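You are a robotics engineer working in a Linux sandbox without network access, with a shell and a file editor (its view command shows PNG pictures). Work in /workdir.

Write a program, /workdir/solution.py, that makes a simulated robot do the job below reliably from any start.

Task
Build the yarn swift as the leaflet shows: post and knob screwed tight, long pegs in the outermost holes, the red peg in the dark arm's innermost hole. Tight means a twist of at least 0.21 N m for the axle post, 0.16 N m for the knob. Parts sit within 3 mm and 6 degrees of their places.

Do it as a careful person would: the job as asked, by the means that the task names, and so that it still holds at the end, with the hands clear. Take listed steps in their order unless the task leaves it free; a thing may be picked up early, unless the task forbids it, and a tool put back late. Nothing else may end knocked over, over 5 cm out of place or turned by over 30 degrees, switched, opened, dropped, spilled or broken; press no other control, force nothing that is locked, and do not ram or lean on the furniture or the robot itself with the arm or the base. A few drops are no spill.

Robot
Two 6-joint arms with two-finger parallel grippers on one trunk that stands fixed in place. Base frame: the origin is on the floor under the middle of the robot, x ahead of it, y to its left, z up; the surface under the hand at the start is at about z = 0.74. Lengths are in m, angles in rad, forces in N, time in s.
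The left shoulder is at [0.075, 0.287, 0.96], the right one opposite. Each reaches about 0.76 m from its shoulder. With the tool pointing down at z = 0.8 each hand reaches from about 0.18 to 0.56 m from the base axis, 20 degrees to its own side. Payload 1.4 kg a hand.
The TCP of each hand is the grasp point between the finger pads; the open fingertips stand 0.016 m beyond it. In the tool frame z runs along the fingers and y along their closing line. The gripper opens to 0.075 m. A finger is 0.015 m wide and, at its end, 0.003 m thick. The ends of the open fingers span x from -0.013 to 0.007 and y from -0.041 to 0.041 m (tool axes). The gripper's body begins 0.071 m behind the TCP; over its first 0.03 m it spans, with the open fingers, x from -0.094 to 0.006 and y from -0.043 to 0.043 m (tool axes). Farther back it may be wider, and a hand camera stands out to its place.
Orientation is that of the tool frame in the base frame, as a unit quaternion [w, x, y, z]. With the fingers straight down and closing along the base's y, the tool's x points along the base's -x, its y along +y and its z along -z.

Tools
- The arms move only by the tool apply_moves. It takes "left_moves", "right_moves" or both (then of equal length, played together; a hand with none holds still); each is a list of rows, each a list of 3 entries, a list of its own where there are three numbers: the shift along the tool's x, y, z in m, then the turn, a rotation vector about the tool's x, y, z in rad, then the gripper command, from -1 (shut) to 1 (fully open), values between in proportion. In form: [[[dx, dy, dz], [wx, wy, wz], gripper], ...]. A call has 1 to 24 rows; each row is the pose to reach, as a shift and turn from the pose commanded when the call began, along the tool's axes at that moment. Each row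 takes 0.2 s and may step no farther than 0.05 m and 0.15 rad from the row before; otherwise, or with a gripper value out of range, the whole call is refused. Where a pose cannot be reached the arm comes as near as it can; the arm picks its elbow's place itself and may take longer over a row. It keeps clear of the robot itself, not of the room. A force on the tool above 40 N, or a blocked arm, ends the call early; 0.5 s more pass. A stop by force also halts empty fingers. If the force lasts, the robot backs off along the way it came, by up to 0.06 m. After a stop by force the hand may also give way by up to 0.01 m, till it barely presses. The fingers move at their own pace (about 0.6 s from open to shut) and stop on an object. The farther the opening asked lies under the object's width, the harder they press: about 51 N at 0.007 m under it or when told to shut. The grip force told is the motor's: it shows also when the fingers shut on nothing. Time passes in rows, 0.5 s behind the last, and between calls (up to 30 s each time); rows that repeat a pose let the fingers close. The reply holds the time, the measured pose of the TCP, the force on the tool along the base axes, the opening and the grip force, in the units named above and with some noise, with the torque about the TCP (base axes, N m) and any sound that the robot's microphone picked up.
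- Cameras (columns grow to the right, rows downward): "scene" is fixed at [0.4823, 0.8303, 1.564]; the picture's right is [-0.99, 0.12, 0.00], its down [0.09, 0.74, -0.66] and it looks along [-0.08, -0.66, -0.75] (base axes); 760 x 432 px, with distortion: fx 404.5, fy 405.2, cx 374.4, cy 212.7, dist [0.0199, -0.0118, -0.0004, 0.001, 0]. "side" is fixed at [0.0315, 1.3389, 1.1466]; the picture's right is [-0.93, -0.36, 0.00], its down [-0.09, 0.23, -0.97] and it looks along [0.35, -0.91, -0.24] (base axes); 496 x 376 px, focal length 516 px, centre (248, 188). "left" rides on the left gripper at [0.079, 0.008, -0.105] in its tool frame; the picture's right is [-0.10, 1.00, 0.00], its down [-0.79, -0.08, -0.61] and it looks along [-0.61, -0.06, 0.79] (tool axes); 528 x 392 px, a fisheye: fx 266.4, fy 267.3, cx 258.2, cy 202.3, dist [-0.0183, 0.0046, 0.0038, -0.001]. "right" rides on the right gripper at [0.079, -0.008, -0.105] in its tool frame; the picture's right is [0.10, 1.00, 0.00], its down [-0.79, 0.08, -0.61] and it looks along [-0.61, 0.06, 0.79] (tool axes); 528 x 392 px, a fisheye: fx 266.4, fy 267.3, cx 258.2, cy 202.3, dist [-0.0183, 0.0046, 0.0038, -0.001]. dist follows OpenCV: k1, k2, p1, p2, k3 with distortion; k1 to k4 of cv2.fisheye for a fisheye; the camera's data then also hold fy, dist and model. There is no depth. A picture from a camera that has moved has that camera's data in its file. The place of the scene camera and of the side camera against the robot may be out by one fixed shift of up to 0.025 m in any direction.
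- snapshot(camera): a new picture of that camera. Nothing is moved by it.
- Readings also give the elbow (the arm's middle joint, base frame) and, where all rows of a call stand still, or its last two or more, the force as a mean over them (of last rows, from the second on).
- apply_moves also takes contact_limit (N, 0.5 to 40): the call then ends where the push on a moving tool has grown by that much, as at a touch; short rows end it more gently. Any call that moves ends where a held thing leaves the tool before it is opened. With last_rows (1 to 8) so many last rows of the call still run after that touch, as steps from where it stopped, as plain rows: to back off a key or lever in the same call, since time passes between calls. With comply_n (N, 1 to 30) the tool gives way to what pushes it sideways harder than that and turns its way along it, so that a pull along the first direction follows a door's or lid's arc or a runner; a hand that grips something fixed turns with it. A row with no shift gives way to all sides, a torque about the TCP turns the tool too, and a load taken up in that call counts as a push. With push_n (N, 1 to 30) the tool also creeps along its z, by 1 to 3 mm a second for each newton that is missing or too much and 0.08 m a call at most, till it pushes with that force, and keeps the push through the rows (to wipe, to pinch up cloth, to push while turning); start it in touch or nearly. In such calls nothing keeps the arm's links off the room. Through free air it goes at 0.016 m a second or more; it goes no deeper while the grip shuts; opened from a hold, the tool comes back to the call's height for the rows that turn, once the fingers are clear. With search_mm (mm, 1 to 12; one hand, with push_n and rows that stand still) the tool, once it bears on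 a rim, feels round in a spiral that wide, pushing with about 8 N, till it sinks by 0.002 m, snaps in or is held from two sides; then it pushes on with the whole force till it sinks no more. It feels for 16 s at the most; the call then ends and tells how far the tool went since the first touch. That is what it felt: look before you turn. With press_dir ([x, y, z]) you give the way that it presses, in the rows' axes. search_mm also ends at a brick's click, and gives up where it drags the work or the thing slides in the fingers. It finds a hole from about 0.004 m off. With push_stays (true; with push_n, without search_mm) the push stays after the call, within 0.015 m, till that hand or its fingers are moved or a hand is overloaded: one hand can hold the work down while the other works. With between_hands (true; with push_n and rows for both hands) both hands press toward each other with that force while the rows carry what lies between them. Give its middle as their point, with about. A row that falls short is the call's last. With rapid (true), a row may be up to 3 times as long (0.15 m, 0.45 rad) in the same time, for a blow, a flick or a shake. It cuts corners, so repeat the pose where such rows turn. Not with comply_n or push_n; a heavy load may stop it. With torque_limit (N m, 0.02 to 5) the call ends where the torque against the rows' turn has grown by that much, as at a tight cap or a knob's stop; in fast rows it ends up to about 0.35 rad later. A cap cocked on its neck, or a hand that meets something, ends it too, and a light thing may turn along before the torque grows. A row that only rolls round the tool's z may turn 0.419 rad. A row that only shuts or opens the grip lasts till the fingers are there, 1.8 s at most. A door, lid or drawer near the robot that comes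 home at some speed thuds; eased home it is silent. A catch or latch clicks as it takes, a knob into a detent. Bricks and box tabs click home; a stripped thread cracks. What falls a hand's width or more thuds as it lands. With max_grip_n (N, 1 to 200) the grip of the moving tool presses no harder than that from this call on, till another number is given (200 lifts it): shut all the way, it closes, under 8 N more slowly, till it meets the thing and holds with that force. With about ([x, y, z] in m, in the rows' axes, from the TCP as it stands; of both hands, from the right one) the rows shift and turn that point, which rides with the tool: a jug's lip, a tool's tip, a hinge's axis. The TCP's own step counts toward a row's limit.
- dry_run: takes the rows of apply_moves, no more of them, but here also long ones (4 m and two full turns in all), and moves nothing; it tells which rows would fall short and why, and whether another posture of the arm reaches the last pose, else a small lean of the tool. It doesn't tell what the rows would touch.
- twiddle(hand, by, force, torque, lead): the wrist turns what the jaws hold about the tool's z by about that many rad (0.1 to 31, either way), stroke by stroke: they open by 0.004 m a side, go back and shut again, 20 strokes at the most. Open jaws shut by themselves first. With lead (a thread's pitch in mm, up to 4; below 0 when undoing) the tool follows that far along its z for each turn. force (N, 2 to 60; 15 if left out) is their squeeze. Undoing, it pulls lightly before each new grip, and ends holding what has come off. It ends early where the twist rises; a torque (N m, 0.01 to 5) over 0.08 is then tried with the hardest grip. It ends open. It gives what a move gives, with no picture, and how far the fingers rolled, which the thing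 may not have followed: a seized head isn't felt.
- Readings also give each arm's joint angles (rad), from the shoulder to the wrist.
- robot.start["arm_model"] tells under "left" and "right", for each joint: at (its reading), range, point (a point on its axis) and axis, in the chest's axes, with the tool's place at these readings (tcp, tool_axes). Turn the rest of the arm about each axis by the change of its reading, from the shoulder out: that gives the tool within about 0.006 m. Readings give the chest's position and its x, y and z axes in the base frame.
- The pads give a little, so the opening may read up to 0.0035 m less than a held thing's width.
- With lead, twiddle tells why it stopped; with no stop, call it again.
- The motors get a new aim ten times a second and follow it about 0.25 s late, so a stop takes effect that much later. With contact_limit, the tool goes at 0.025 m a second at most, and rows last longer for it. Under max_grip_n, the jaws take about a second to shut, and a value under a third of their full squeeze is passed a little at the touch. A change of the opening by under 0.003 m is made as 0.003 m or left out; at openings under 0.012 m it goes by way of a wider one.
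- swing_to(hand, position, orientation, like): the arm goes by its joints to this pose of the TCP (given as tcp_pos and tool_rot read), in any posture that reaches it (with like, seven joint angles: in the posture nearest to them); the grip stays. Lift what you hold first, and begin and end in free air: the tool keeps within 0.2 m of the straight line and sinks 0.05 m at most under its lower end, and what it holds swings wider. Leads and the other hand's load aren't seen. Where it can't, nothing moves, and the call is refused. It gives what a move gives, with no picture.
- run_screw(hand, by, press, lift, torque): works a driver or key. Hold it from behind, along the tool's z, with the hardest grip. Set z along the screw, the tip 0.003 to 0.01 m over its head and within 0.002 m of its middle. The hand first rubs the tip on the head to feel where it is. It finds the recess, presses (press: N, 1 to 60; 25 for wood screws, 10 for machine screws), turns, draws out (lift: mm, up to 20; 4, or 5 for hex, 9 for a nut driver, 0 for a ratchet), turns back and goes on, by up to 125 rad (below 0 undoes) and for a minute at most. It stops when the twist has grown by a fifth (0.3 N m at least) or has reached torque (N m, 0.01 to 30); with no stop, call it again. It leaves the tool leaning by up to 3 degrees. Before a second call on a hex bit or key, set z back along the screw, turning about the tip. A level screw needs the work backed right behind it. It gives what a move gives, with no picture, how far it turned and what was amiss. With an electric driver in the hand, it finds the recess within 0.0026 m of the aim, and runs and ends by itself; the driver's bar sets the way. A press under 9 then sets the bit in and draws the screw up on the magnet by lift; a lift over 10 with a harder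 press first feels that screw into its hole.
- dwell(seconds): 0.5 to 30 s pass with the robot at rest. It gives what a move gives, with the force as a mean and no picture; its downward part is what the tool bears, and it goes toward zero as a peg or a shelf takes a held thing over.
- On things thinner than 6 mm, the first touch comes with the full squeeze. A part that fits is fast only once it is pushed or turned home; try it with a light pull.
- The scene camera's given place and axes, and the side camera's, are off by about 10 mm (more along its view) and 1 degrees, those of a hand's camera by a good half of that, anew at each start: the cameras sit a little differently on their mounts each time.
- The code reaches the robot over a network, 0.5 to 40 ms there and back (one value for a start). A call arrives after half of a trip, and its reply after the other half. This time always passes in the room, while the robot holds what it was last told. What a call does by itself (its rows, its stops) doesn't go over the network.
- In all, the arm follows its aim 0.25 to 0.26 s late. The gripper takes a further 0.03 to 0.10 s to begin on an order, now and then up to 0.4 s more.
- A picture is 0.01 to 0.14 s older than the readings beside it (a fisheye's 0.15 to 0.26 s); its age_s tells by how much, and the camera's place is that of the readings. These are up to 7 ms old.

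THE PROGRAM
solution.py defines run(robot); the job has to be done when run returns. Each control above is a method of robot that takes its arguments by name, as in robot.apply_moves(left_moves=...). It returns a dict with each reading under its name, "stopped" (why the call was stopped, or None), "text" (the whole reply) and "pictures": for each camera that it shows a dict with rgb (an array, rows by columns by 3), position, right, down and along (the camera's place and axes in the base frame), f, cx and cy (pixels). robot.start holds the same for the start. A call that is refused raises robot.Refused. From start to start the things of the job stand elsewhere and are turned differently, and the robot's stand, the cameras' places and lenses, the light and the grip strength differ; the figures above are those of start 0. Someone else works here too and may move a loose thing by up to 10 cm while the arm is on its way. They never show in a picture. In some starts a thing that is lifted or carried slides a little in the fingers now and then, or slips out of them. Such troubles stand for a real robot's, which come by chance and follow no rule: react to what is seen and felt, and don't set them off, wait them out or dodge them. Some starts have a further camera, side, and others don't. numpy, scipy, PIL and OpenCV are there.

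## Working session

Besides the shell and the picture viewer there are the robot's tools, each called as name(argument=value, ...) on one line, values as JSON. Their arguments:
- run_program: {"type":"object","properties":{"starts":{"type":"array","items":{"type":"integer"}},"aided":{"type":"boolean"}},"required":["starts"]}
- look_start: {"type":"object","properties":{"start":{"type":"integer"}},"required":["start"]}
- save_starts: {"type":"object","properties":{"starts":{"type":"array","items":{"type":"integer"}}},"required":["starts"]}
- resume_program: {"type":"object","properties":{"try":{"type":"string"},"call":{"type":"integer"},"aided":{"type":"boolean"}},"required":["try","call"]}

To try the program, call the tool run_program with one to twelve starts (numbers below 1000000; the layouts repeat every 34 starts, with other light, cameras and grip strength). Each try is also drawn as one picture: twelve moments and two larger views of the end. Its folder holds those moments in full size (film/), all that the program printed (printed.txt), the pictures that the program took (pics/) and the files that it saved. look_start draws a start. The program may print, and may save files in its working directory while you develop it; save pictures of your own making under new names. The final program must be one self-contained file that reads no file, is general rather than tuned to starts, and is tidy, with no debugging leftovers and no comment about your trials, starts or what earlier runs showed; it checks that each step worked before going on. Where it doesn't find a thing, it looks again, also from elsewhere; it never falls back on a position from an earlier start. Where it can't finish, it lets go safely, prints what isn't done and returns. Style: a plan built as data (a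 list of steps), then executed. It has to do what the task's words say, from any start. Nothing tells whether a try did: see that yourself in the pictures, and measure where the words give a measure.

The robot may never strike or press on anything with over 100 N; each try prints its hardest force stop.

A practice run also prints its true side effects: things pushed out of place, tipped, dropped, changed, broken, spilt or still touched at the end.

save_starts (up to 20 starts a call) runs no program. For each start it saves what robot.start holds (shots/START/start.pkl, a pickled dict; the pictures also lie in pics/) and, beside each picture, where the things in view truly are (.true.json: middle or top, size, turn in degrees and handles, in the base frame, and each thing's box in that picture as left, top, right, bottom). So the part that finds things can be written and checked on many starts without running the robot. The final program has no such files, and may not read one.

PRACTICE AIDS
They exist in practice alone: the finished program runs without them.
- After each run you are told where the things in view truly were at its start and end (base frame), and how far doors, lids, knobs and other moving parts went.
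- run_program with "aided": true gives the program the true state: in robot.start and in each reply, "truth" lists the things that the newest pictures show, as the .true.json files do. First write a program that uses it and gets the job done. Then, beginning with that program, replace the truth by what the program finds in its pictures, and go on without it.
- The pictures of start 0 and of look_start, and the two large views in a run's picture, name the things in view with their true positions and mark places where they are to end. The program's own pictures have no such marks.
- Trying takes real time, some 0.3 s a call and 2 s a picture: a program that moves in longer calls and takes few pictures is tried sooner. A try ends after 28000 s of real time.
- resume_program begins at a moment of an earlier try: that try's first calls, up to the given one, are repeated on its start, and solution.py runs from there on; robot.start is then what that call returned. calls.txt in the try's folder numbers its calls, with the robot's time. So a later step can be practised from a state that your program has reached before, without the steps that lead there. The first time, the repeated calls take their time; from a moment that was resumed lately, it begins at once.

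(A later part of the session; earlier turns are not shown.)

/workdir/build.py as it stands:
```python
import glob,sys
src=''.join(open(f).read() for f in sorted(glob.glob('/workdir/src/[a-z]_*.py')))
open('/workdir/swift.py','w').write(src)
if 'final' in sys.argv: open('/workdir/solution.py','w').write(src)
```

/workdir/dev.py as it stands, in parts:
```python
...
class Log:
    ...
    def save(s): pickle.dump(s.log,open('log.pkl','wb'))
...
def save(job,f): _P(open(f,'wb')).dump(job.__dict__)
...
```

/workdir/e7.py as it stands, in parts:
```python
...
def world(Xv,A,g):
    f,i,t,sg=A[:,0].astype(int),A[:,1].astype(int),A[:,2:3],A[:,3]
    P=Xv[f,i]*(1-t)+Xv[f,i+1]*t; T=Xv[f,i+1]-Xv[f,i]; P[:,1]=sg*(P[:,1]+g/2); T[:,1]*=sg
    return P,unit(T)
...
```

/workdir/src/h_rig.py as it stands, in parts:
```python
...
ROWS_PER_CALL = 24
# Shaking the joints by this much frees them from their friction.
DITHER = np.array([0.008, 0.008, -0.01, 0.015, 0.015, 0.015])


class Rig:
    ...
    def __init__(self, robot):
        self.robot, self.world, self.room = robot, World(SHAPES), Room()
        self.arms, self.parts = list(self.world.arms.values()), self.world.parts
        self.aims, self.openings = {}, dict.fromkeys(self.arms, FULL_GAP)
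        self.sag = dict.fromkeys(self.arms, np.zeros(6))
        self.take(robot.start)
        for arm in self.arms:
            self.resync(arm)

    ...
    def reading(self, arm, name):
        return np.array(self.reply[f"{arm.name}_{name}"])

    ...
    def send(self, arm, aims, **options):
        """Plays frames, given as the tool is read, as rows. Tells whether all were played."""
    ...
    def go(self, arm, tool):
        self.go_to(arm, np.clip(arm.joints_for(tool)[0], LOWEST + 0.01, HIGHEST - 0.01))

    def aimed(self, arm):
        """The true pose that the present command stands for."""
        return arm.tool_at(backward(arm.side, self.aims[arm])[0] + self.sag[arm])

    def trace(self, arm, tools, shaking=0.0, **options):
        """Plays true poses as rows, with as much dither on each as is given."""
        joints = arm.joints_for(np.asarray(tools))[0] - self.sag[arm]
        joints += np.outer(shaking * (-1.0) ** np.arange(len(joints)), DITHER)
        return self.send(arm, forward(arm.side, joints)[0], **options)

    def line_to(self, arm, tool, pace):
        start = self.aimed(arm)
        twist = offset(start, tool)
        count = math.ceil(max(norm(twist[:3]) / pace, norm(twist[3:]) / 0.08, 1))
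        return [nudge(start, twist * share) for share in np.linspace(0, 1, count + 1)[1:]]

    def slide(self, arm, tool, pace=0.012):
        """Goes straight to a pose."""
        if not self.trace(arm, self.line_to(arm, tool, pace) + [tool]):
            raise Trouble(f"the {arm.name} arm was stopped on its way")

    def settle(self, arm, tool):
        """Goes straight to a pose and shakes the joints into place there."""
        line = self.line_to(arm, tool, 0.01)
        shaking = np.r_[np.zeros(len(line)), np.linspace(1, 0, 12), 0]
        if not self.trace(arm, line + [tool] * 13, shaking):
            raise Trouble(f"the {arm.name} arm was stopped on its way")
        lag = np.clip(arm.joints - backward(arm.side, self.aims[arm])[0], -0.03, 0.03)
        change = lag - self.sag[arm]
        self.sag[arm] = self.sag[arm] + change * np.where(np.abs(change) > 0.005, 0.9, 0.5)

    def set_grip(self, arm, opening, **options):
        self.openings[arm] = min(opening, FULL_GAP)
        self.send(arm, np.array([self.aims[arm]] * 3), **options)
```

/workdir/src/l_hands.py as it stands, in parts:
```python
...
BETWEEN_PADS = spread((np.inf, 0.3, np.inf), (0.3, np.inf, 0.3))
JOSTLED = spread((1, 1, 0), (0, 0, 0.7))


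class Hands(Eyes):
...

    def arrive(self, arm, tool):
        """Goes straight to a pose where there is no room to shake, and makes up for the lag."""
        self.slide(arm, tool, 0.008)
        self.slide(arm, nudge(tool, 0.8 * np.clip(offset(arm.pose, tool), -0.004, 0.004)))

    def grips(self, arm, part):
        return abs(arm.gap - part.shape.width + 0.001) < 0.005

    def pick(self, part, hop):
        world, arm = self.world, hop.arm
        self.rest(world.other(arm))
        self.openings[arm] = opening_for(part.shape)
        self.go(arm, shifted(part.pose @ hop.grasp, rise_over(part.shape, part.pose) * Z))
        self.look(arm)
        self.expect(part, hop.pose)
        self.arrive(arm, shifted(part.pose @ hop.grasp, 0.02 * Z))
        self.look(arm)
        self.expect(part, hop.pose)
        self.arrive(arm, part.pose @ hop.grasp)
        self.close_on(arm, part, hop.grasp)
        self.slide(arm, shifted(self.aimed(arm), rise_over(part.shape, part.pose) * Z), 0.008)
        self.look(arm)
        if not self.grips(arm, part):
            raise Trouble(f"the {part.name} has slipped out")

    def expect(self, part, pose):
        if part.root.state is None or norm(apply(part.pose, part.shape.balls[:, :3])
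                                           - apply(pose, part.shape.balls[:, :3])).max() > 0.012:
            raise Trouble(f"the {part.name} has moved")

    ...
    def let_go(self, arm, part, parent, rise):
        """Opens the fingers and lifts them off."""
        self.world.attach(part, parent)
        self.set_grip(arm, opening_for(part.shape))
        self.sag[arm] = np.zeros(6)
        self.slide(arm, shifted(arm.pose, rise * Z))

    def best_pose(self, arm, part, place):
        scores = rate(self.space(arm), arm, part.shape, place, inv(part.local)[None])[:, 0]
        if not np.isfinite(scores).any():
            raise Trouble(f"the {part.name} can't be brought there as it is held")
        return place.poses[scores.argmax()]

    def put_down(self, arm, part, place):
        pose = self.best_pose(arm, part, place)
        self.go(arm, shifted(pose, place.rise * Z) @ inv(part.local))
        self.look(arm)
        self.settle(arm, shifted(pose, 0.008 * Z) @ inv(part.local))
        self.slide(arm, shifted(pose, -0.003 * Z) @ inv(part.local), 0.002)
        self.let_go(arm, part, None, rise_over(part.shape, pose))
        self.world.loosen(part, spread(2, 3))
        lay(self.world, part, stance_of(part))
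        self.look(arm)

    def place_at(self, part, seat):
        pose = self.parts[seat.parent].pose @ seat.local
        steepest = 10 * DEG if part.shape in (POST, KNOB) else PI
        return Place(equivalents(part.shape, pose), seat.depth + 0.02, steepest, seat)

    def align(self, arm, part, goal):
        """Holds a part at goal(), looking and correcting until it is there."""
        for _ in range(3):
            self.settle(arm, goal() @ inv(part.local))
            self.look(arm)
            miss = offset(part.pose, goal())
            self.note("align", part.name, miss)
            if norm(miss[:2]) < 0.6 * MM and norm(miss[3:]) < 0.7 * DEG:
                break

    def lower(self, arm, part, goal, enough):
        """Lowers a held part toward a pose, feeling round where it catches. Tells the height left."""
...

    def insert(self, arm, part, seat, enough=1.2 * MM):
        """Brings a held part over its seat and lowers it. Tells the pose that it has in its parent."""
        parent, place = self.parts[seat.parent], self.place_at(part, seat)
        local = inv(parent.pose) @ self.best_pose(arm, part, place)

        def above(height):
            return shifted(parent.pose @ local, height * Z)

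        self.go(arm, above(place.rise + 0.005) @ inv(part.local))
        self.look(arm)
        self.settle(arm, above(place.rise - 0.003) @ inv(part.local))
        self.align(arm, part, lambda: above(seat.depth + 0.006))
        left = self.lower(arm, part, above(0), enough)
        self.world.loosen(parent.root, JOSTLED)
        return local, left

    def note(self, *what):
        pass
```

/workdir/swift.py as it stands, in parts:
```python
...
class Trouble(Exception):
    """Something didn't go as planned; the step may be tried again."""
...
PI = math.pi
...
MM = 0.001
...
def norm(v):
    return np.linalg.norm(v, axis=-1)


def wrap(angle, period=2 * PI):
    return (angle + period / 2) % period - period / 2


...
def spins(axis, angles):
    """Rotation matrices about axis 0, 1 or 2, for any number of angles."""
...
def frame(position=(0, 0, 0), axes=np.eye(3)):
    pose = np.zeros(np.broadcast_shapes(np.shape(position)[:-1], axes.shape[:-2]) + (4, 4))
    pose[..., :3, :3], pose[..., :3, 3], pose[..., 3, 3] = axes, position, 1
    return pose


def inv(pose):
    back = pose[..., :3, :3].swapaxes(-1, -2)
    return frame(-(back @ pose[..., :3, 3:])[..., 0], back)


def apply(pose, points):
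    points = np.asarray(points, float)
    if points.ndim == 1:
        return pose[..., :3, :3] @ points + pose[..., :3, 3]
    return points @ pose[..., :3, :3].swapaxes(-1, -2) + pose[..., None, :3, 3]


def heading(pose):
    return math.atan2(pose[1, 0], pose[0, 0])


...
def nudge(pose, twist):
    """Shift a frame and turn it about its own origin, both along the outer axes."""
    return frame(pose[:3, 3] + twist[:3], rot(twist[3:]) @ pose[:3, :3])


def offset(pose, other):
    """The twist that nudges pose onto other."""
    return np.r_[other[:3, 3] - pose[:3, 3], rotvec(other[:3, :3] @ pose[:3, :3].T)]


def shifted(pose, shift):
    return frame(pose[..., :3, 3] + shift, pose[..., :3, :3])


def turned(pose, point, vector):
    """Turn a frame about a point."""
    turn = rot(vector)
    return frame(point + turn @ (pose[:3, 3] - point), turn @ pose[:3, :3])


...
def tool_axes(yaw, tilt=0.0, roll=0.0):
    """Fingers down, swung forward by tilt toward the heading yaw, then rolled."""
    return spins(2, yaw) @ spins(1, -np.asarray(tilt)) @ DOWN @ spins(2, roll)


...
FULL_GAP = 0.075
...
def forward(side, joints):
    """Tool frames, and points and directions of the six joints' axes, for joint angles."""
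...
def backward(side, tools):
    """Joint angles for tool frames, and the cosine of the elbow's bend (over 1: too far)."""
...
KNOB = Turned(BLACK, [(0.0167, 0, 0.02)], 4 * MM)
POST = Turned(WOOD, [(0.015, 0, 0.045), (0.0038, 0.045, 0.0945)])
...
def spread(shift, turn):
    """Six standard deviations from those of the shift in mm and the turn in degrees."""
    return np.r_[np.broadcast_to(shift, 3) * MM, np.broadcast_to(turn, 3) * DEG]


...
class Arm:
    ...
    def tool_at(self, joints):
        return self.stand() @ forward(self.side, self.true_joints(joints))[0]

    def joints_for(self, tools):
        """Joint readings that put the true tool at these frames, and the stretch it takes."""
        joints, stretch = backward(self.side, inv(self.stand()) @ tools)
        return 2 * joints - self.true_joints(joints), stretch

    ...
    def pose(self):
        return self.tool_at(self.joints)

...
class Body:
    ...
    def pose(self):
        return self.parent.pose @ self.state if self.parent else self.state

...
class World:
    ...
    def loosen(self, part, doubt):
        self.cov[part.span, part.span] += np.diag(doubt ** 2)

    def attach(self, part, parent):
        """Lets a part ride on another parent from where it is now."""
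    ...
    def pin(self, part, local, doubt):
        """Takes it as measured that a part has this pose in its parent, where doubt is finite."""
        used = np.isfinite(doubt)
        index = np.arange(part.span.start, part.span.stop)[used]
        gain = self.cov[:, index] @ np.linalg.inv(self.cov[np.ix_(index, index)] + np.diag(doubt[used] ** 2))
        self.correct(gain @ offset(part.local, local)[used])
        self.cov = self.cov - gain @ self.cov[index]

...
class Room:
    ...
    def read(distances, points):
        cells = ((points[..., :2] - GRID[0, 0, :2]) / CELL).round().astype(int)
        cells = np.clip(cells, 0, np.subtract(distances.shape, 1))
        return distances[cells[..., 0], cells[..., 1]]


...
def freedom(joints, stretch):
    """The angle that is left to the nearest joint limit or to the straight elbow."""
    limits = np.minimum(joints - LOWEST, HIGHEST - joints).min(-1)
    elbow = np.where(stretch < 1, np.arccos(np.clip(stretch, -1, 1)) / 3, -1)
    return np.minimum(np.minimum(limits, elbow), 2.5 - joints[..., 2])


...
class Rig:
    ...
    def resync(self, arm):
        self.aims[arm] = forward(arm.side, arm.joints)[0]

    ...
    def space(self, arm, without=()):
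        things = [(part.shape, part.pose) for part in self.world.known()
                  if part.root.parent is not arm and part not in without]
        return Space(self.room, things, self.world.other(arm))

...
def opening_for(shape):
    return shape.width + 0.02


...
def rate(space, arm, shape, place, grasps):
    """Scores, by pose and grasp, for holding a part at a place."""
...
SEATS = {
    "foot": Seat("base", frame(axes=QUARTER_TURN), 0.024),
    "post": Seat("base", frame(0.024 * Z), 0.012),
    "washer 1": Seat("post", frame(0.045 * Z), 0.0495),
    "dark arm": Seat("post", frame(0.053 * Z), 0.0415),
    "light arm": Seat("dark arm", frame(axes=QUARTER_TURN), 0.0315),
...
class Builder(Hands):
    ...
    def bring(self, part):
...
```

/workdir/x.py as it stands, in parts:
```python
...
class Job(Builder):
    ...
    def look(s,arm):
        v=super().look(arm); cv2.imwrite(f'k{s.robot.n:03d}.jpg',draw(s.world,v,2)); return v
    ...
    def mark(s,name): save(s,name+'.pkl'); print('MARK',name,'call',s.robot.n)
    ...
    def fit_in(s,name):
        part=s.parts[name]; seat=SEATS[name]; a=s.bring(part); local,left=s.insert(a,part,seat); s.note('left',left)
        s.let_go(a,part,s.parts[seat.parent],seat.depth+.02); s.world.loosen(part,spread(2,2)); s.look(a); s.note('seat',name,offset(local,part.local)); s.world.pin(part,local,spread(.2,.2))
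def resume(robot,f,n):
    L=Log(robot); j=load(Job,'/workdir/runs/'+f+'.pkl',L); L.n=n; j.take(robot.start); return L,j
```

```bash
cd /workdir && python3 - <<'E'
p='src/h_rig.py'; s=open(p).read()
s=s.replace('''# Shaking the joints by this much frees them from their friction.
DITHER = np.array([0.008, 0.008, -0.01, 0.015, 0.015, 0.015])
''','')
s=s.replace("        self.sag = dict.fromkeys(self.arms, np.zeros(6))\n","")
s=s[:s.index("    def aimed(")]+'''    def aimed(self, arm):
        """The true pose that the present command stands for."""
        return arm.tool_at(backward(arm.side, self.aims[arm])[0])

    def trace(self, arm, tools, **options):
        """Plays true poses as rows."""
        return self.send(arm, forward(arm.side, arm.joints_for(np.asarray(tools))[0])[0], **options)

    def slide(self, arm, *tools, pace=0.012):
        """Goes in straight lines from pose to pose."""
        rows = [self.aimed(arm)]
        for tool in tools:
            start, twist = rows[-1], offset(rows[-1], tool)
            count = math.ceil(max(norm(twist[:3]) / pace, norm(twist[3:]) / 0.08, 1))
            rows += [nudge(start, twist * share) for share in np.linspace(0, 1, count + 1)[1:]] + [tool]
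        if not self.trace(arm, rows[1:]):
            raise Trouble(f"the {arm.name} arm was stopped on its way")

    def set_grip(self, arm, opening, **options):
        self.openings[arm] = min(opening, FULL_GAP)
        self.send(arm, np.array([self.aims[arm]] * 3), **options)


class Descent:
    """Lowers a hand step by step, learning how far it comes to rest from its command."""

    def __init__(self, rig, arm):
        self.rig, self.arm, self.lag, self.steps = rig, arm, np.zeros(6), 0

    def to(self, tool, lift=0.0, pace=0.002):
        """Comes down on a pose, after first rising over it if a lift is given."""
        aim = nudge(tool, -self.lag)
        self.rig.slide(self.arm, *[shifted(aim, lift * Z)] * (lift > 0), aim, pace=pace)
        return offset(tool, self.arm.pose)

    def learn(self, miss):
        self.steps += 1
        self.lag += np.clip(miss, -spread(10, 2), spread(10, 2)) / min(self.steps, 3)

    def through_air(self, tool, pace=0.004):
        self.learn(self.to(tool, pace=pace))
'''
open(p,'w').write(s)
p='src/l_hands.py'; s=open(p).read()
s=s.replace(s[s.index("    def arrive("):s.index("    def grips(")],"")
s=s.replace('''        self.arrive(arm, shifted(part.pose @ hop.grasp, 0.02 * Z))
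        self.look(arm)
        self.expect(part, hop.pose)
        self.arrive(arm, part.pose @ hop.grasp)
''','''        descent = Descent(self, arm)
        descent.through_air(shifted(part.pose @ hop.grasp, 0.02 * Z))
        self.look(arm)
        self.expect(part, hop.pose)
        descent.through_air(shifted(part.pose @ hop.grasp, 0.005 * Z))
        descent.to(part.pose @ hop.grasp, pace=0.001)
''').replace("* Z), 0.008)\n","* Z), pace=0.006)\n").replace("        self.sag[arm] = np.zeros(6)\n","")
s=s.replace('''        self.settle(arm, shifted(pose, 0.008 * Z) @ inv(part.local))
        self.slide(arm, shifted(pose, -0.003 * Z) @ inv(part.local), 0.002)
''','''        descent = Descent(self, arm)
        descent.through_air(shifted(pose, 0.012 * Z) @ inv(part.local))
        descent.to(shifted(pose, -0.004 * Z) @ inv(part.local))
''')
s=s[:s.index("    def align(")]+'''    def insert(self, arm, part, seat, enough=1.2 * MM):
        """Lowers a held part into its seat; where it catches, it is lifted and tried a little aside.

        Tells the pose that the part has in its parent once it is home.
        """
        parent, place = self.parts[seat.parent], self.place_at(part, seat)
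        local = inv(parent.pose) @ self.best_pose(arm, part, place)
        descent, aside, tries = Descent(self, arm), np.zeros(3), iter(SEARCH)

        def tool(height):
            return shifted(parent.pose @ local, aside + height * Z) @ inv(part.local)

        def height():
            return (part.pose - parent.pose @ local)[2, 3]

        self.go(arm, tool(place.rise + 0.005))
        self.look(arm)
        descent.through_air(tool(seat.depth + 0.014))
        descent.through_air(tool(seat.depth + 0.005))
        self.look(arm)
        lift = 0.017
        while (before := height()) > enough:
            miss = descent.to(tool(max(before - 0.011, -0.005)), lift, 0.0015)
            self.note("lower", offset(parent.pose @ local, part.pose), aside)
            lift = 0
            if height() > max(enough, before - 0.003):
                descent.learn(miss * [1, 1, 0, 0, 0, 0])
                self.world.loosen(parent.root, JOSTLED / 3)
                self.look(arm)
                aside, lift = next(tries, None), 0.019
                if aside is None:
                    raise Trouble(f"the {part.name} doesn't go in")
        self.world.loosen(parent.root, JOSTLED)
        return local

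    def note(self, *what):
        pass
'''
s=s.replace("JOSTLED = spread((1, 1, 0), (0, 0, 0.7))\n","""JOSTLED = spread((1, 1, 0), (0, 0, 0.7))
SEARCH = [np.zeros(3)] * 2 + [radius * MM * spins(2, 2.4 * k)[:, 0] for k, radius in enumerate(np.linspace(0.7, 2.2, 12))]
""")
open(p,'w').write(s)
s=open('x.py').read().replace("local,left=s.insert(a,part,seat); s.note('left',left)","local=s.insert(a,part,seat)")
open('x.py','w').write(s)
E
python3 build.py
cat > solution.py <<'E'
import sys; sys.path.insert(0,'/workdir')
from x import *
def run(robot):
    L,j=resume(robot,'015_start0/held',137)
    try:
        base,post=j.parts['base'],j.parts['post']; a=j.arms[0]
        local=j.insert(a,post,SEATS['post'],.007); j.mark('post'); print(a.joints)
        goal=base.pose@local; G=inv(post.local); h=post.pose[2,3]-goal[2,3]
        at=lambda ang,h: shifted(goal@frame(axes=spins(2,ang)),h*Z)@G
        angs=np.arange(-7,7,.1); ok=freedom(*a.joints_for(at(angs,0)))>.15; i0=70; lo=hi=i0
        while ok[lo-1]: lo-=1
        while ok[hi+1]: hi+=1
        lo,hi=angs[lo],angs[hi]; print(lo,hi); ang=0; total=0
        for k in range(14):
            rows=np.arange(ang,lo,-.1)[1:]; z0=h
            done=j.trace(a,at(np.r_[rows,rows[-1]],h-.005),torque_limit=.15)
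            now=wrap(heading(inv(goal)@a.pose@inv(G))-rows.mean())+rows.mean(); total+=ang-now; h=(a.pose@inv(G))[2,3]-goal[2,3]
            j.note(k,round(total,2),'h',round(h*1000,2),j.reading(a,'moment'),j.reading(a,'contact_force'),j.reply['stopped'])
            if not done: break
            j.set_grip(a,.042); rows=np.arange(now,hi,.13); j.trace(a,at(np.r_[rows,rows[-1]],h)); ang=rows[-1]; j.set_grip(a,0); print('  regrip h',((a.pose@inv(G))[2,3]-goal[2,3])*1000,a.gap); h=(a.pose@inv(G))[2,3]-goal[2,3]
        j.x=(goal,G,now,h,lo,hi); j.mark('snug'); print(j.reply['text'])
    finally: L.save()
E
```

```text
(no output)
```

resume_program(try="015_start0", call=137, aided=true)

```text
start 0: the program ran to its end; ended at 415 s after 49 calls; force stops 0; side effects: sw spindle is still touched; picture: runs/018_start0/film.png
truly, at the start (base frame, m): swift base middle [0.398, 0.281, 0.758], turned -166.0 degrees; cross foot middle [0.247, 0.044, 0.752], turned 91.0 degrees; glide washer middle [0.589, 0.14, 0.744], turned 98.0 degrees; glide washer middle [0.385, -0.408, 0.744], turned 55.0 degrees; dark arm middle [0.505, 0.394, 0.75], turned 4.0 degrees; light arm middle [0.489, 0.517, 0.75], turned 16.0 degrees; long peg middle [0.466, -0.202, 0.803], turned -73.0 degrees; long peg middle [0.519, -0.185, 0.803], turned -73.0 degrees; long peg middle [0.571, -0.169, 0.803], turned -73.0 degrees; long peg middle [0.624, -0.153, 0.803], turned -73.0 degrees; short peg middle [0.414, -0.218, 0.779], turned -73.0 degrees; axle post middle [0.399, -0.309, 0.755], turned -166.0 degrees; knob middle [0.343, 0.161, 0.75], turned 155.0 degrees; peg holder middle [0.519, -0.185, 0.751], turned -73.0 degrees
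truly, at the end (base frame, m): swift base middle [0.384, 0.131, 0.758], turned 131.0 degrees; cross foot middle [0.384, 0.131, 0.752], turned 42.0 degrees; glide washer middle [0.589, 0.14, 0.744], turned 98.0 degrees; glide washer middle [0.385, -0.408, 0.744], turned 55.0 degrees; dark arm middle [0.505, 0.394, 0.75], turned 4.0 degrees; light arm middle [0.489, 0.517, 0.75], turned 16.0 degrees; long peg middle [0.466, -0.202, 0.803], turned -73.0 degrees; long peg middle [0.519, -0.185, 0.803], turned -73.0 degrees; long peg middle [0.571, -0.169, 0.803], turned -73.0 degrees; long peg middle [0.624, -0.153, 0.803], turned -73.0 degrees; short peg middle [0.414, -0.218, 0.779], turned -73.0 degrees; axle post middle [0.384, 0.131, 0.811], turned 142.0 degrees; knob middle [0.261, 0.517, 0.75], turned 170.0 degrees; peg holder middle [0.519, -0.185, 0.751], turned -73.0 degrees; leaflet middle [0.794, 0.105, 0.873], turned -87.0 degrees
[144] lower [-0.7  0.5  6.5  0.2  0.   0.2] [0. 0. 0.]
MARK post call 144
[0.464 0.65  1.679 0.782 1.539 0.204]
-2.200000000000017 1.699999999999969
[145] 0 2.19 h 4.09 [-0.02  0.12  0.06] [ 0.3 -0.7  2.6] None
  regrip h 2.227290100691448 0.0285
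[151] 1 5.88 h 0.97 [-0.09  0.09  0.05] [0.4 0.1 3.1] None
  regrip h 1.0471355043382147 0.0288
[157] 2 9.66 h 0.25 [0.03 0.26 0.01] [ 0.4 -0.6  3. ] None
  regrip h 0.39381178853603593 0.029
[163] 3 13.46 h -0.39 [0.15 0.33 0.07] [0.9 0.1 3.7] None
  regrip h -0.30926273279729966 0.0288
[169] 4 17.25 h -1.04 [-0.04  0.19  0.02] [ 0.3 -0.4  2.9] None
  regrip h -1.0509861875033222 0.0288
[175] 5 21.03 h -1.95 [0.07 0.27 0.08] [ 1.8 -0.4  3.2] None
  regrip h -1.8717029149729614 0.0288
[181] 6 24.7 h -2.7 [-0.15  0.43  0.05] [ 1.2 -0.2  3.7] None
  regrip h -2.3857153527951924 0.029
[186] 7 25.21 h -2.39 [ 0.    0.08 -0.06] [ 2.2 -0.1  0.7] stopped in row 6 (left hand): the torque grew by the amount asked; the commanded pose is now the measured one
MARK snug call 186
time_s: 414.9
left_tcp_pos: [0.3802, 0.124, 0.7968]
left_tool_rot: [-0.005, -0.442, 0.896, -0.029]
left_contact_force: [2.2, -0.1, 0.7]
left_moment: [0.0, 0.08, -0.06]
left_finger_gap: 0.029
left_gripper_force: 50.7
left_joint angles: [0.365, 0.565, 0.0, 1.871, 0.67, 1.524, 1.283]
left_elbow: [0.211, 0.2421, 1.1831]
right_tcp_pos: [0.2672, -0.2853, 1.0016]
right_tool_rot: [-0.034, 0.022, 0.999, -0.018]
right_contact_force: [1.1, -0.2, 0.0]
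right_moment: [0.0, -0.01, 0.01]
right_finger_gap: 0.0497
right_gripper_force: 0.0
right_joint angles: [0.07, -0.014, 0.0, 1.768, 1.457, 1.6, 0.115]
right_elbow: [0.076, -0.2991, 1.224]
left joints allow a turn about the tool's z of: [3.491, -0.698]
chest position: [0.0, 0.0001, 0.96]
chest axes: [[1.0, 0.0, 0.0], [0.0, 1.0, 0.0], [0.0, 0.0, 1.0]]
stopped in row 6 (left hand): the torque grew by the amount asked; the commanded pose is now the measured one
```

```bash
cd /workdir && cat > solution.py <<'E'
import sys; sys.path.insert(0,'/workdir')
from x import *
def run(robot):
    L,j=resume(robot,'018_start0/snug',186)
    try:
        base,post=j.parts['base'],j.parts['post']; a=j.arms[0]
        goal,G,ang,h,lo,hi=j.x
        j.world.attach(post,base); j.world.pin(post,frame(.024*Z,post.local[:3,:3]),spread(.1,(.1,.1,np.inf))); j.world.loosen(base,spread((3,3,0),(0,0,3))); j.look(a)
        T0=a.pose; c=T0[:3,3].copy(); b0=heading(base.pose)
        for depth,n in ((.004,5),(.018,8),(.032,10)):
            S=shifted(a.pose,[0,0,0]); S[2,3]=T0[2,3]; out=[]
            for k in range(n):
                T=shifted(turned(S,S[:3,3],-Z*.02*k),-depth*Z); j.slide(a,T,T,T,pace=.003)
                out.append((round(-offset(T0,a.pose)[5],3),float(j.reading(a,'moment')[2])))
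            print(depth,j.reading(a,'mean force') if 'left_mean force' in j.reply else j.reading(a,'contact_force'),[(float(x),y) for x,y in out],j.reply['text'].split('\n')[-1])
            j.resync(a); j.slide(a,j.aimed(a)); j.world.loosen(base,spread((3,3,0),(0,0,3))); j.look(a); print(' base turned',round(b0-heading(base.pose),3),'tool',round(-offset(T0,a.pose)[5],3),base.pose[:3,3])
    finally: L.save()
E
```

```text
(no output)
```

resume_program(try="018_start0", call=186, aided=true)

```text
start 0: the program ran to its end; ended at 462 s after 30 calls; force stops 0; side effects: sw spindle is still touched; picture: runs/019_start0/film.png
truly, at the start (base frame, m): swift base middle [0.398, 0.281, 0.758], turned -166.0 degrees; cross foot middle [0.247, 0.044, 0.752], turned 91.0 degrees; glide washer middle [0.589, 0.14, 0.744], turned 98.0 degrees; glide washer middle [0.385, -0.408, 0.744], turned 55.0 degrees; dark arm middle [0.505, 0.394, 0.75], turned 4.0 degrees; light arm middle [0.489, 0.517, 0.75], turned 16.0 degrees; long peg middle [0.466, -0.202, 0.803], turned -73.0 degrees; long peg middle [0.519, -0.185, 0.803], turned -73.0 degrees; long peg middle [0.571, -0.169, 0.803], turned -73.0 degrees; long peg middle [0.624, -0.153, 0.803], turned -73.0 degrees; short peg middle [0.414, -0.218, 0.779], turned -73.0 degrees; axle post middle [0.399, -0.309, 0.755], turned -166.0 degrees; knob middle [0.343, 0.161, 0.75], turned 155.0 degrees; peg holder middle [0.519, -0.185, 0.751], turned -73.0 degrees
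truly, at the end (base frame, m): swift base middle [0.384, 0.131, 0.758], turned 129.0 degrees; cross foot middle [0.384, 0.131, 0.752], turned 40.0 degrees; glide washer middle [0.589, 0.14, 0.744], turned 98.0 degrees; glide washer middle [0.385, -0.408, 0.744], turned 55.0 degrees; dark arm middle [0.505, 0.394, 0.75], turned 4.0 degrees; light arm middle [0.489, 0.517, 0.75], turned 16.0 degrees; long peg middle [0.466, -0.202, 0.803], turned -73.0 degrees; long peg middle [0.519, -0.185, 0.803], turned -73.0 degrees; long peg middle [0.571, -0.169, 0.803], turned -73.0 degrees; long peg middle [0.624, -0.153, 0.803], turned -73.0 degrees; short peg middle [0.414, -0.218, 0.779], turned -73.0 degrees; axle post middle [0.384, 0.131, 0.811], turned 134.0 degrees; knob middle [0.261, 0.517, 0.75], turned 170.0 degrees; peg holder middle [0.519, -0.185, 0.751], turned -73.0 degrees; leaflet middle [0.794, 0.105, 0.873], turned -87.0 degrees
0.004 [ 0.76 -0.42  2.73] [(0.001, -0.04), (0.002, 0.05), (0.012, 0.08), (0.028, 0.15), (0.049, 0.11)] chest axes: [[1.0, 0.0, 0.0], [0.0, 1.0, 0.0], [0.0, 0.0, 1.0]]
 base turned 0.026 tool 0.04 [0.387 0.135 0.74 ]
0.018 [-1.77  1.93 11.53] [(0.042, 0.16), (0.069, 0.15), (0.078, 0.18), (0.094, 0.19), (0.115, 0.21), (0.142, 0.22), (0.158, 0.14), (0.177, 0.22)] chest axes: [[1.0, 0.0, 0.0002], [0.0, 1.0, 0.0], [-0.0002, 0.0, 1.0]]
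 base turned 0.025 tool 0.174 [0.387 0.134 0.74 ]
0.032 [-3.77  2.9  25.25] [(0.194, 0.28), (0.203, 0.24), (0.224, 0.3), (0.235, 0.31), (0.254, 0.32), (0.264, 0.38), (0.283, 0.39), (0.294, 0.43), (0.314, 0.41), (0.328, 0.42)] chest axes: [[1.0, 0.0, 0.0004], [0.0, 1.0, 0.0001], [-0.0004, -0.0001, 1.0]]
 base turned 0.028 tool 0.326 [0.388 0.134 0.74 ]
```

```bash
cd /workdir && python3 - <<'E'
p='src/l_hands.py'; s=open(p).read()
old=s[s.index("    def best_pose("):s.index("    def put_down(")]
s=s.replace(old,'''    def ratings(self, arm, part, place):
        scores = rate(self.space(arm), arm, part.shape, place, inv(part.local)[None])[:, 0]
        if not np.isfinite(scores).any():
            raise Trouble(f"the {part.name} can't be brought there as it is held")
        return scores

    def best_pose(self, arm, part, place):
        return place.poses[self.ratings(arm, part, place).argmax()]

    def turning_range(self, arm, part, place):
        """The pose from which a held screw can be turned farthest clockwise, and that angle."""
        scores = self.ratings(arm, part, place)
        good = scores > scores.max() - 0.6
        runs = [np.argmin(np.r_[good[start::-1], good[:start:-1]]) for start in range(len(good))]
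        return place.poses[np.argmax(runs)], (max(runs) - 1) * 2 * PI / len(good)

''')
s=s.replace("def insert(self, arm, part, seat, enough=1.2 * MM):","def insert(self, arm, part, seat, pose, enough=1.2 * MM):")
s=s.replace("local = inv(parent.pose) @ self.best_pose(arm, part, place)","local = inv(parent.pose) @ pose")
s=s.replace('''    def note(self''','''    def twist(self, arm):
        return self.reading(arm, "moment")[2]

    def screw(self, arm, part, seat, wanted):
        """Sets a held part on its thread and turns it down, stroke by stroke, to the twist wanted."""
        world, parent = self.world, self.parts[seat.parent]
        start, span = self.turning_range(arm, part, self.place_at(part, seat))
        self.insert(arm, part, seat, start, seat.depth - 0.004)
        grasp = inv(shifted(start, (part.pose[2, 3] - parent.pose[2, 3] - seat.local[2, 3]) * Z)) @ start @ inv(start)
        yaw = heading(arm.pose)
        grasp = frame((0, 0, (part.pose - parent.pose @ seat.local)[2, 3]), spins(2, heading(part.pose))) @ inv(part.local)
        world.attach(part, parent)

        def tool(angle, press=0.0):
            centre = apply(parent.pose, seat.local[:3, 3]) - press / STIFFNESS * Z
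            return frame(centre, spins(2, -np.asarray(angle))) @ grasp

        for stroke in range(20):
            self.slide(arm, tool(0, 14), pace=0.004)
            free = self.trace(arm, tool(np.r_[np.arange(0.1, span, 0.1), span], 14), torque_limit=0.12)
            angle = span / 2 + wrap(yaw - heading(arm.pose) - span / 2)
            self.note("stroke", stroke, angle, self.twist(arm), (arm.pose - tool(0))[2, 3], self.reading(arm, "contact_force"))
            twists = [0, 0]
            while not free and angle < span and np.mean(twists[-2:]) < wanted:
                angle += 0.03
                self.slide(arm, tool(angle, 24), pace=0.004)
                twists.append(self.twist(arm))
            self.note("twists", np.round(twists, 2).tolist(), self.reading(arm, "contact_force"))
            self.slide(arm, shifted(arm.pose, 0.002 * Z), pace=0.004)
            self.set_grip(arm, opening_for(part.shape))
            if np.mean(twists[-2:]) >= wanted:
                return
            grasp = frame(SCREW_GRIP[part.shape] * Z, tool_axes(yaw + PI))
            self.trace(arm, tool(np.r_[np.arange(angle, 0, -0.12), 0, 0]))
            world.loosen(parent.root, JOSTLED)
            world.loosen(part, spread((0, 0, 1), 0))
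            self.look(arm)
            self.slide(arm, tool(0))
            self.set_grip(arm, 0)
            if not self.grips(arm, part):
                raise Trouble(f"the {part.name} has come off its thread")
        raise Trouble(f"the {part.name} doesn't get tight")

    def note(self''')
s=s.replace("        grasp = inv(shifted(start, (part.pose[2, 3] - parent.pose[2, 3] - seat.local[2, 3]) * Z)) @ start @ inv(start)\n","")
s=s.replace("SEARCH = ","# Newtons that a hand presses for each metre by which its command lies lower.\nSTIFFNESS = 750\n# Height of the TCP over a screw's seat while it is turned.\nSCREW_GRIP = {POST: 0.034, KNOB: 0.0245}\nSEARCH = ")
open(p,'w').write(s)
s=open('x.py').read().replace("local=s.insert(a,part,seat)","local=s.insert(a,part,seat,s.best_pose(a,part,s.place_at(part,seat)))")
s=s.replace("def resume(","""    def screw_in(s,name,t):
        part=s.parts[name]; seat=SEATS[name]; a=s.bring(part); s.screw(a,part,seat,t); s.slide(a,shifted(a.pose,.05*Z)); s.world.loosen(part,spread(2,1)); s.world.loosen(part.root,JOSTLED); s.look(a)
        local=frame(seat.local[:3,3],spins(2,heading(part.local))); s.note('seat',name,offset(local,part.local)); s.world.pin(part,local,spread(.2,.2))
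def resume(""")
open('x.py','w').write(s)
E
python3 build.py
cat > solution.py <<'E'
import sys; sys.path.insert(0,'/workdir')
from x import *
def run(robot):
    L,j=resume(robot,'015_start0/held',137)
    try:
        post=j.parts['post']; b=j.bring; j.bring=lambda p: j.arms[0]; j.screw_in('post',.36); del j.bring; j.mark('post')
        for n in ('washer 1','dark arm','light arm','washer 2'): j.fit_in(n); j.mark(n)
        j.screw_in('knob',.31); j.mark('knob')
    finally: L.save()
E
```

```text
(no output)
```

resume_program(try="015_start0", call=137, aided=true)

```text
start 0: the program ran to its end; ended at 971 s after 330 calls; force stops 0; side effects: none; picture: runs/020_start0/film.png
truly, at the start (base frame, m): swift base middle [0.398, 0.281, 0.758], turned -166.0 degrees; cross foot middle [0.247, 0.044, 0.752], turned 91.0 degrees; glide washer middle [0.589, 0.14, 0.744], turned 98.0 degrees; glide washer middle [0.385, -0.408, 0.744], turned 55.0 degrees; dark arm middle [0.505, 0.394, 0.75], turned 4.0 degrees; light arm middle [0.489, 0.517, 0.75], turned 16.0 degrees; long peg middle [0.466, -0.202, 0.803], turned -73.0 degrees; long peg middle [0.519, -0.185, 0.803], turned -73.0 degrees; long peg middle [0.571, -0.169, 0.803], turned -73.0 degrees; long peg middle [0.624, -0.153, 0.803], turned -73.0 degrees; short peg middle [0.414, -0.218, 0.779], turned -73.0 degrees; axle post middle [0.399, -0.309, 0.755], turned -166.0 degrees; knob middle [0.343, 0.161, 0.75], turned 155.0 degrees; peg holder middle [0.519, -0.185, 0.751], turned -73.0 degrees
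truly, at the end (base frame, m): swift base middle [0.378, 0.13, 0.758], turned 134.0 degrees; cross foot middle [0.378, 0.13, 0.752], turned 45.0 degrees; glide washer middle [0.378, 0.13, 0.841], turned 169.0 degrees; glide washer middle [0.379, 0.13, 0.813], turned -160.0 degrees; dark arm middle [0.378, 0.13, 0.827], turned 56.0 degrees; light arm middle [0.378, 0.13, 0.827], turned -34.0 degrees; long peg middle [0.466, -0.202, 0.803], turned -73.0 degrees; long peg middle [0.519, -0.185, 0.803], turned -73.0 degrees; long peg middle [0.571, -0.169, 0.803], turned -73.0 degrees; long peg middle [0.624, -0.153, 0.803], turned -73.0 degrees; short peg middle [0.414, -0.218, 0.779], turned -73.0 degrees; axle post middle [0.378, 0.13, 0.811], turned -115.0 degrees; knob middle [0.378, 0.13, 0.856], turned -133.0 degrees; peg holder middle [0.519, -0.185, 0.751], turned -73.0 degrees; leaflet middle [0.794, 0.105, 0.873], turned -87.0 degrees
k arm [-0.  -0.1  0.7  0.1  0.1 -0. ]
MARK dark arm call 288
[288] hop light arm left [-0.038 -0.     0.02 ] 2.8797932657906404 [0.384 0.132 0.817]
[304] lower [-0.4  0.1 24.4  0.1 -0.2 -0. ] [0. 0. 0.]
[305] lower [-0.4  0.3 15.6  0.1 -0.3 -0. ] [0. 0. 0.]
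[306] lower [-0.4  0.4  4.7  0.1 -0.3 -0. ] [0. 0. 0.]
[307] lower [ 0.2  0.1  0.4  0.  -0.4 -0. ] [0. 0. 0.]
[310] seat light arm [-0.   0.5  0.6  0.4 -0.3 -0.3]
MARK light arm call 310
[310] hop washer 2 left [-0.002  0.004  0.019] 2.6179938779914984 [0.384 0.132 0.837]
[326] lower [ 0.3 -0.8 16.8 -0.1 -0.2  0. ] [0. 0. 0.]
[327] lower [ 0.1 -0.2  5.5 -0.1 -0.2 -0. ] [0. 0. 0.]
[328] lower [ 0.8 -0.1  0.3 -0.  -0.3  0. ] [0. 0. 0.]
[331] seat washer 2 [-0.4  0.3  0.6  0.6  0.   0.1]
MARK washer 2 call 331
[331] hop knob left [-0.003  0.     0.018] 3.141592653589793 [0.384 0.132 0.845]
[347] lower [ 0.2 -0.1  8.5  0.2  0.   0.2] [0. 0. 0.]
[350] stroke 0 3.656053163280961 0.08 -0.0016757595992020757 [ 1.2 -1.2 12.1]
[350] twists [0, 0] [ 1.2 -1.2 12.1]
[360] stroke 1 3.655165113638298 0.08 -0.004579243734641025 [-0.4 -1.8  7.8]
[360] twists [0, 0] [-0.4 -1.8  7.8]
[370] stroke 2 3.6537854003051127 0.03 -0.004996631462257928 [-2.6  0.5  7.2]
[370] twists [0, 0] [-2.6  0.5  7.2]
[380] stroke 3 3.6541614363841273 0.06 -0.004213667508844776 [-1.8  0.4  9.8]
[380] twists [0, 0] [-1.8  0.4  9.8]
[390] stroke 4 3.6561721937621545 0.06 -0.004937656755680697 [-2.8  0.6  6.5]
[390] twists [0, 0] [-2.8  0.6  6.5]
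[400] stroke 5 3.657630728524616 0.09 -0.0034464428378102596 [-0.8 -0.4 10.2]
[400] twists [0, 0] [-0.8 -0.4 10.2]
[410] stroke 6 3.6529907618174287 0.06 -0.004110567074492755 [ 2.  -1.7  9.4]
[410] twists [0, 0] [ 2.  -1.7  9.4]
[420] stroke 7 3.6526826985237815 0.1 -0.004461300759910802 [ 0.2 -1.4  9.8]
[420] twists [0, 0] [ 0.2 -1.4  9.8]
[430] stroke 8 3.6584754251829414 0.09 -0.004342534771460738 [-2.2  0.8  6.8]
[430] twists [0, 0] [-2.2  0.8  6.8]
[440] stroke 9 3.6543377383066016 0.07 -0.004476936148798849 [ 0.2  0.1 10.6]
[440] twists [0, 0] [ 0.2  0.1 10.6]
[449] stroke 10 0.7869320289547856 -0.12 -0.002323637253435651 [ 1.9 -0.9  0.5]
[463] twists [0.0, 0.0, 0.14, 0.11, 0.2, 0.23, 0.28, 0.24, 0.24, 0.27, 0.25, 0.27, 0.32, 0.27, 0.34, 0.39] [ 0.2  0.5 13.5]
[467] ASTRAY base dict_values([(np.float64(0.5768353411587904), np.float64(85.17322515603533))]) (np.float32(0.00096413086), np.float64(1.0))
[467]    -> [0.382 0.133 0.74 ]
[467] seat knob [ 0.3  0.1  1.5  0.   0.4 -0. ]
MARK knob call 467
```

```bash
cd /workdir; ls; wc -l src/*.py; cat build.py; cat x.py; cat solution.py
```

```text
__pycache__
bak
build.py
dev.py
e1.py
e10.py
e11.py
e2.py
e3.py
e4.py
e5.py
e6.py
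e7.py
e8.py
e9.py
exp
k0.py
lay.py
lg.py
mont.py
old
pics
runs
shots
solution.py
src
start0
swift.py
t1.py
t2.py
t3.py
t4.py
t5.py
t6.py
t7.py
t8.py
tab.py
v
x.py
  138 src/a_geom.py
  105 src/b_arm.py
  164 src/c_shapes.py
  162 src/d_view.py
  263 src/e_world.py
  144 src/f_find.py
  136 src/g_space.py
  130 src/h_rig.py
  116 src/i_eyes.py
  150 src/j_grasps.py
   70 src/k_site.py
  170 src/l_hands.py
   42 src/m_builder.py
 1790 total
import glob,sys
src=''.join(open(f).read() for f in sorted(glob.glob('/workdir/src/[a-z]_*.py')))
open('/workdir/swift.py','w').write(src)
if 'final' in sys.argv: open('/workdir/solution.py','w').write(src)
from dev import *
class Job(Builder):
    def note(s,*w): print(f'[{s.robot.n}]',*[mmdeg(x) if isinstance(x,np.ndarray) and x.shape==(6,) else x for x in w],flush=True)
    def look(s,arm):
        v=super().look(arm); cv2.imwrite(f'k{s.robot.n:03d}.jpg',draw(s.world,v,2)); return v
    def follow_up(s,v,root):
        s.note('ASTRAY',root.name,s.world.support(v,[root]).values(),coverage(v,root,BLUE)); super().follow_up(v,root); s.note('   ->',None if root.state is None else root.pose[:3,3])
    def mark(s,name): save(s,name+'.pkl'); print('MARK',name,'call',s.robot.n)
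    def show(s,arm,part,goal,tag=''):
        s.note(tag,offset(goal,part.pose),'aim',offset(arm.pose,s.aimed(arm)),'F',s.reading(arm,'contact_force'),'M',s.reading(arm,'moment'),'gap',round(arm.gap,4),s.reply['stopped'] or '')
    def fit_in(s,name):
        part=s.parts[name]; seat=SEATS[name]; a=s.bring(part); local=s.insert(a,part,seat,s.best_pose(a,part,s.place_at(part,seat)))
        s.let_go(a,part,s.parts[seat.parent],seat.depth+.02); s.world.loosen(part,spread(2,2)); s.look(a); s.note('seat',name,offset(local,part.local)); s.world.pin(part,local,spread(.2,.2))
    def screw_in(s,name,t):
        part=s.parts[name]; seat=SEATS[name]; a=s.bring(part); s.screw(a,part,seat,t); s.slide(a,shifted(a.pose,.05*Z)); s.world.loosen(part,spread(2,1)); s.world.loosen(part.root,JOSTLED); s.look(a)
        local=frame(seat.local[:3,3],spins(2,heading(part.local))); s.note('seat',name,offset(local,part.local)); s.world.pin(part,local,spread(.2,.2))
def resume(robot,f,n):
    L=Log(robot); j=load(Job,'/workdir/runs/'+f+'.pkl',L); L.n=n; j.take(robot.start); return L,j
import sys; sys.path.insert(0,'/workdir')
from x import *
def run(robot):
    L,j=resume(robot,'015_start0/held',137)
    try:
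        post=j.parts['post']; b=j.bring; j.bring=lambda p: j.arms[0]; j.screw_in('post',.36); del j.bring; j.mark('post')
        for n in ('washer 1','dark arm','light arm','washer 2'): j.fit_in(n); j.mark(n)
        j.screw_in('knob',.31); j.mark('knob')
    finally: L.save()
```

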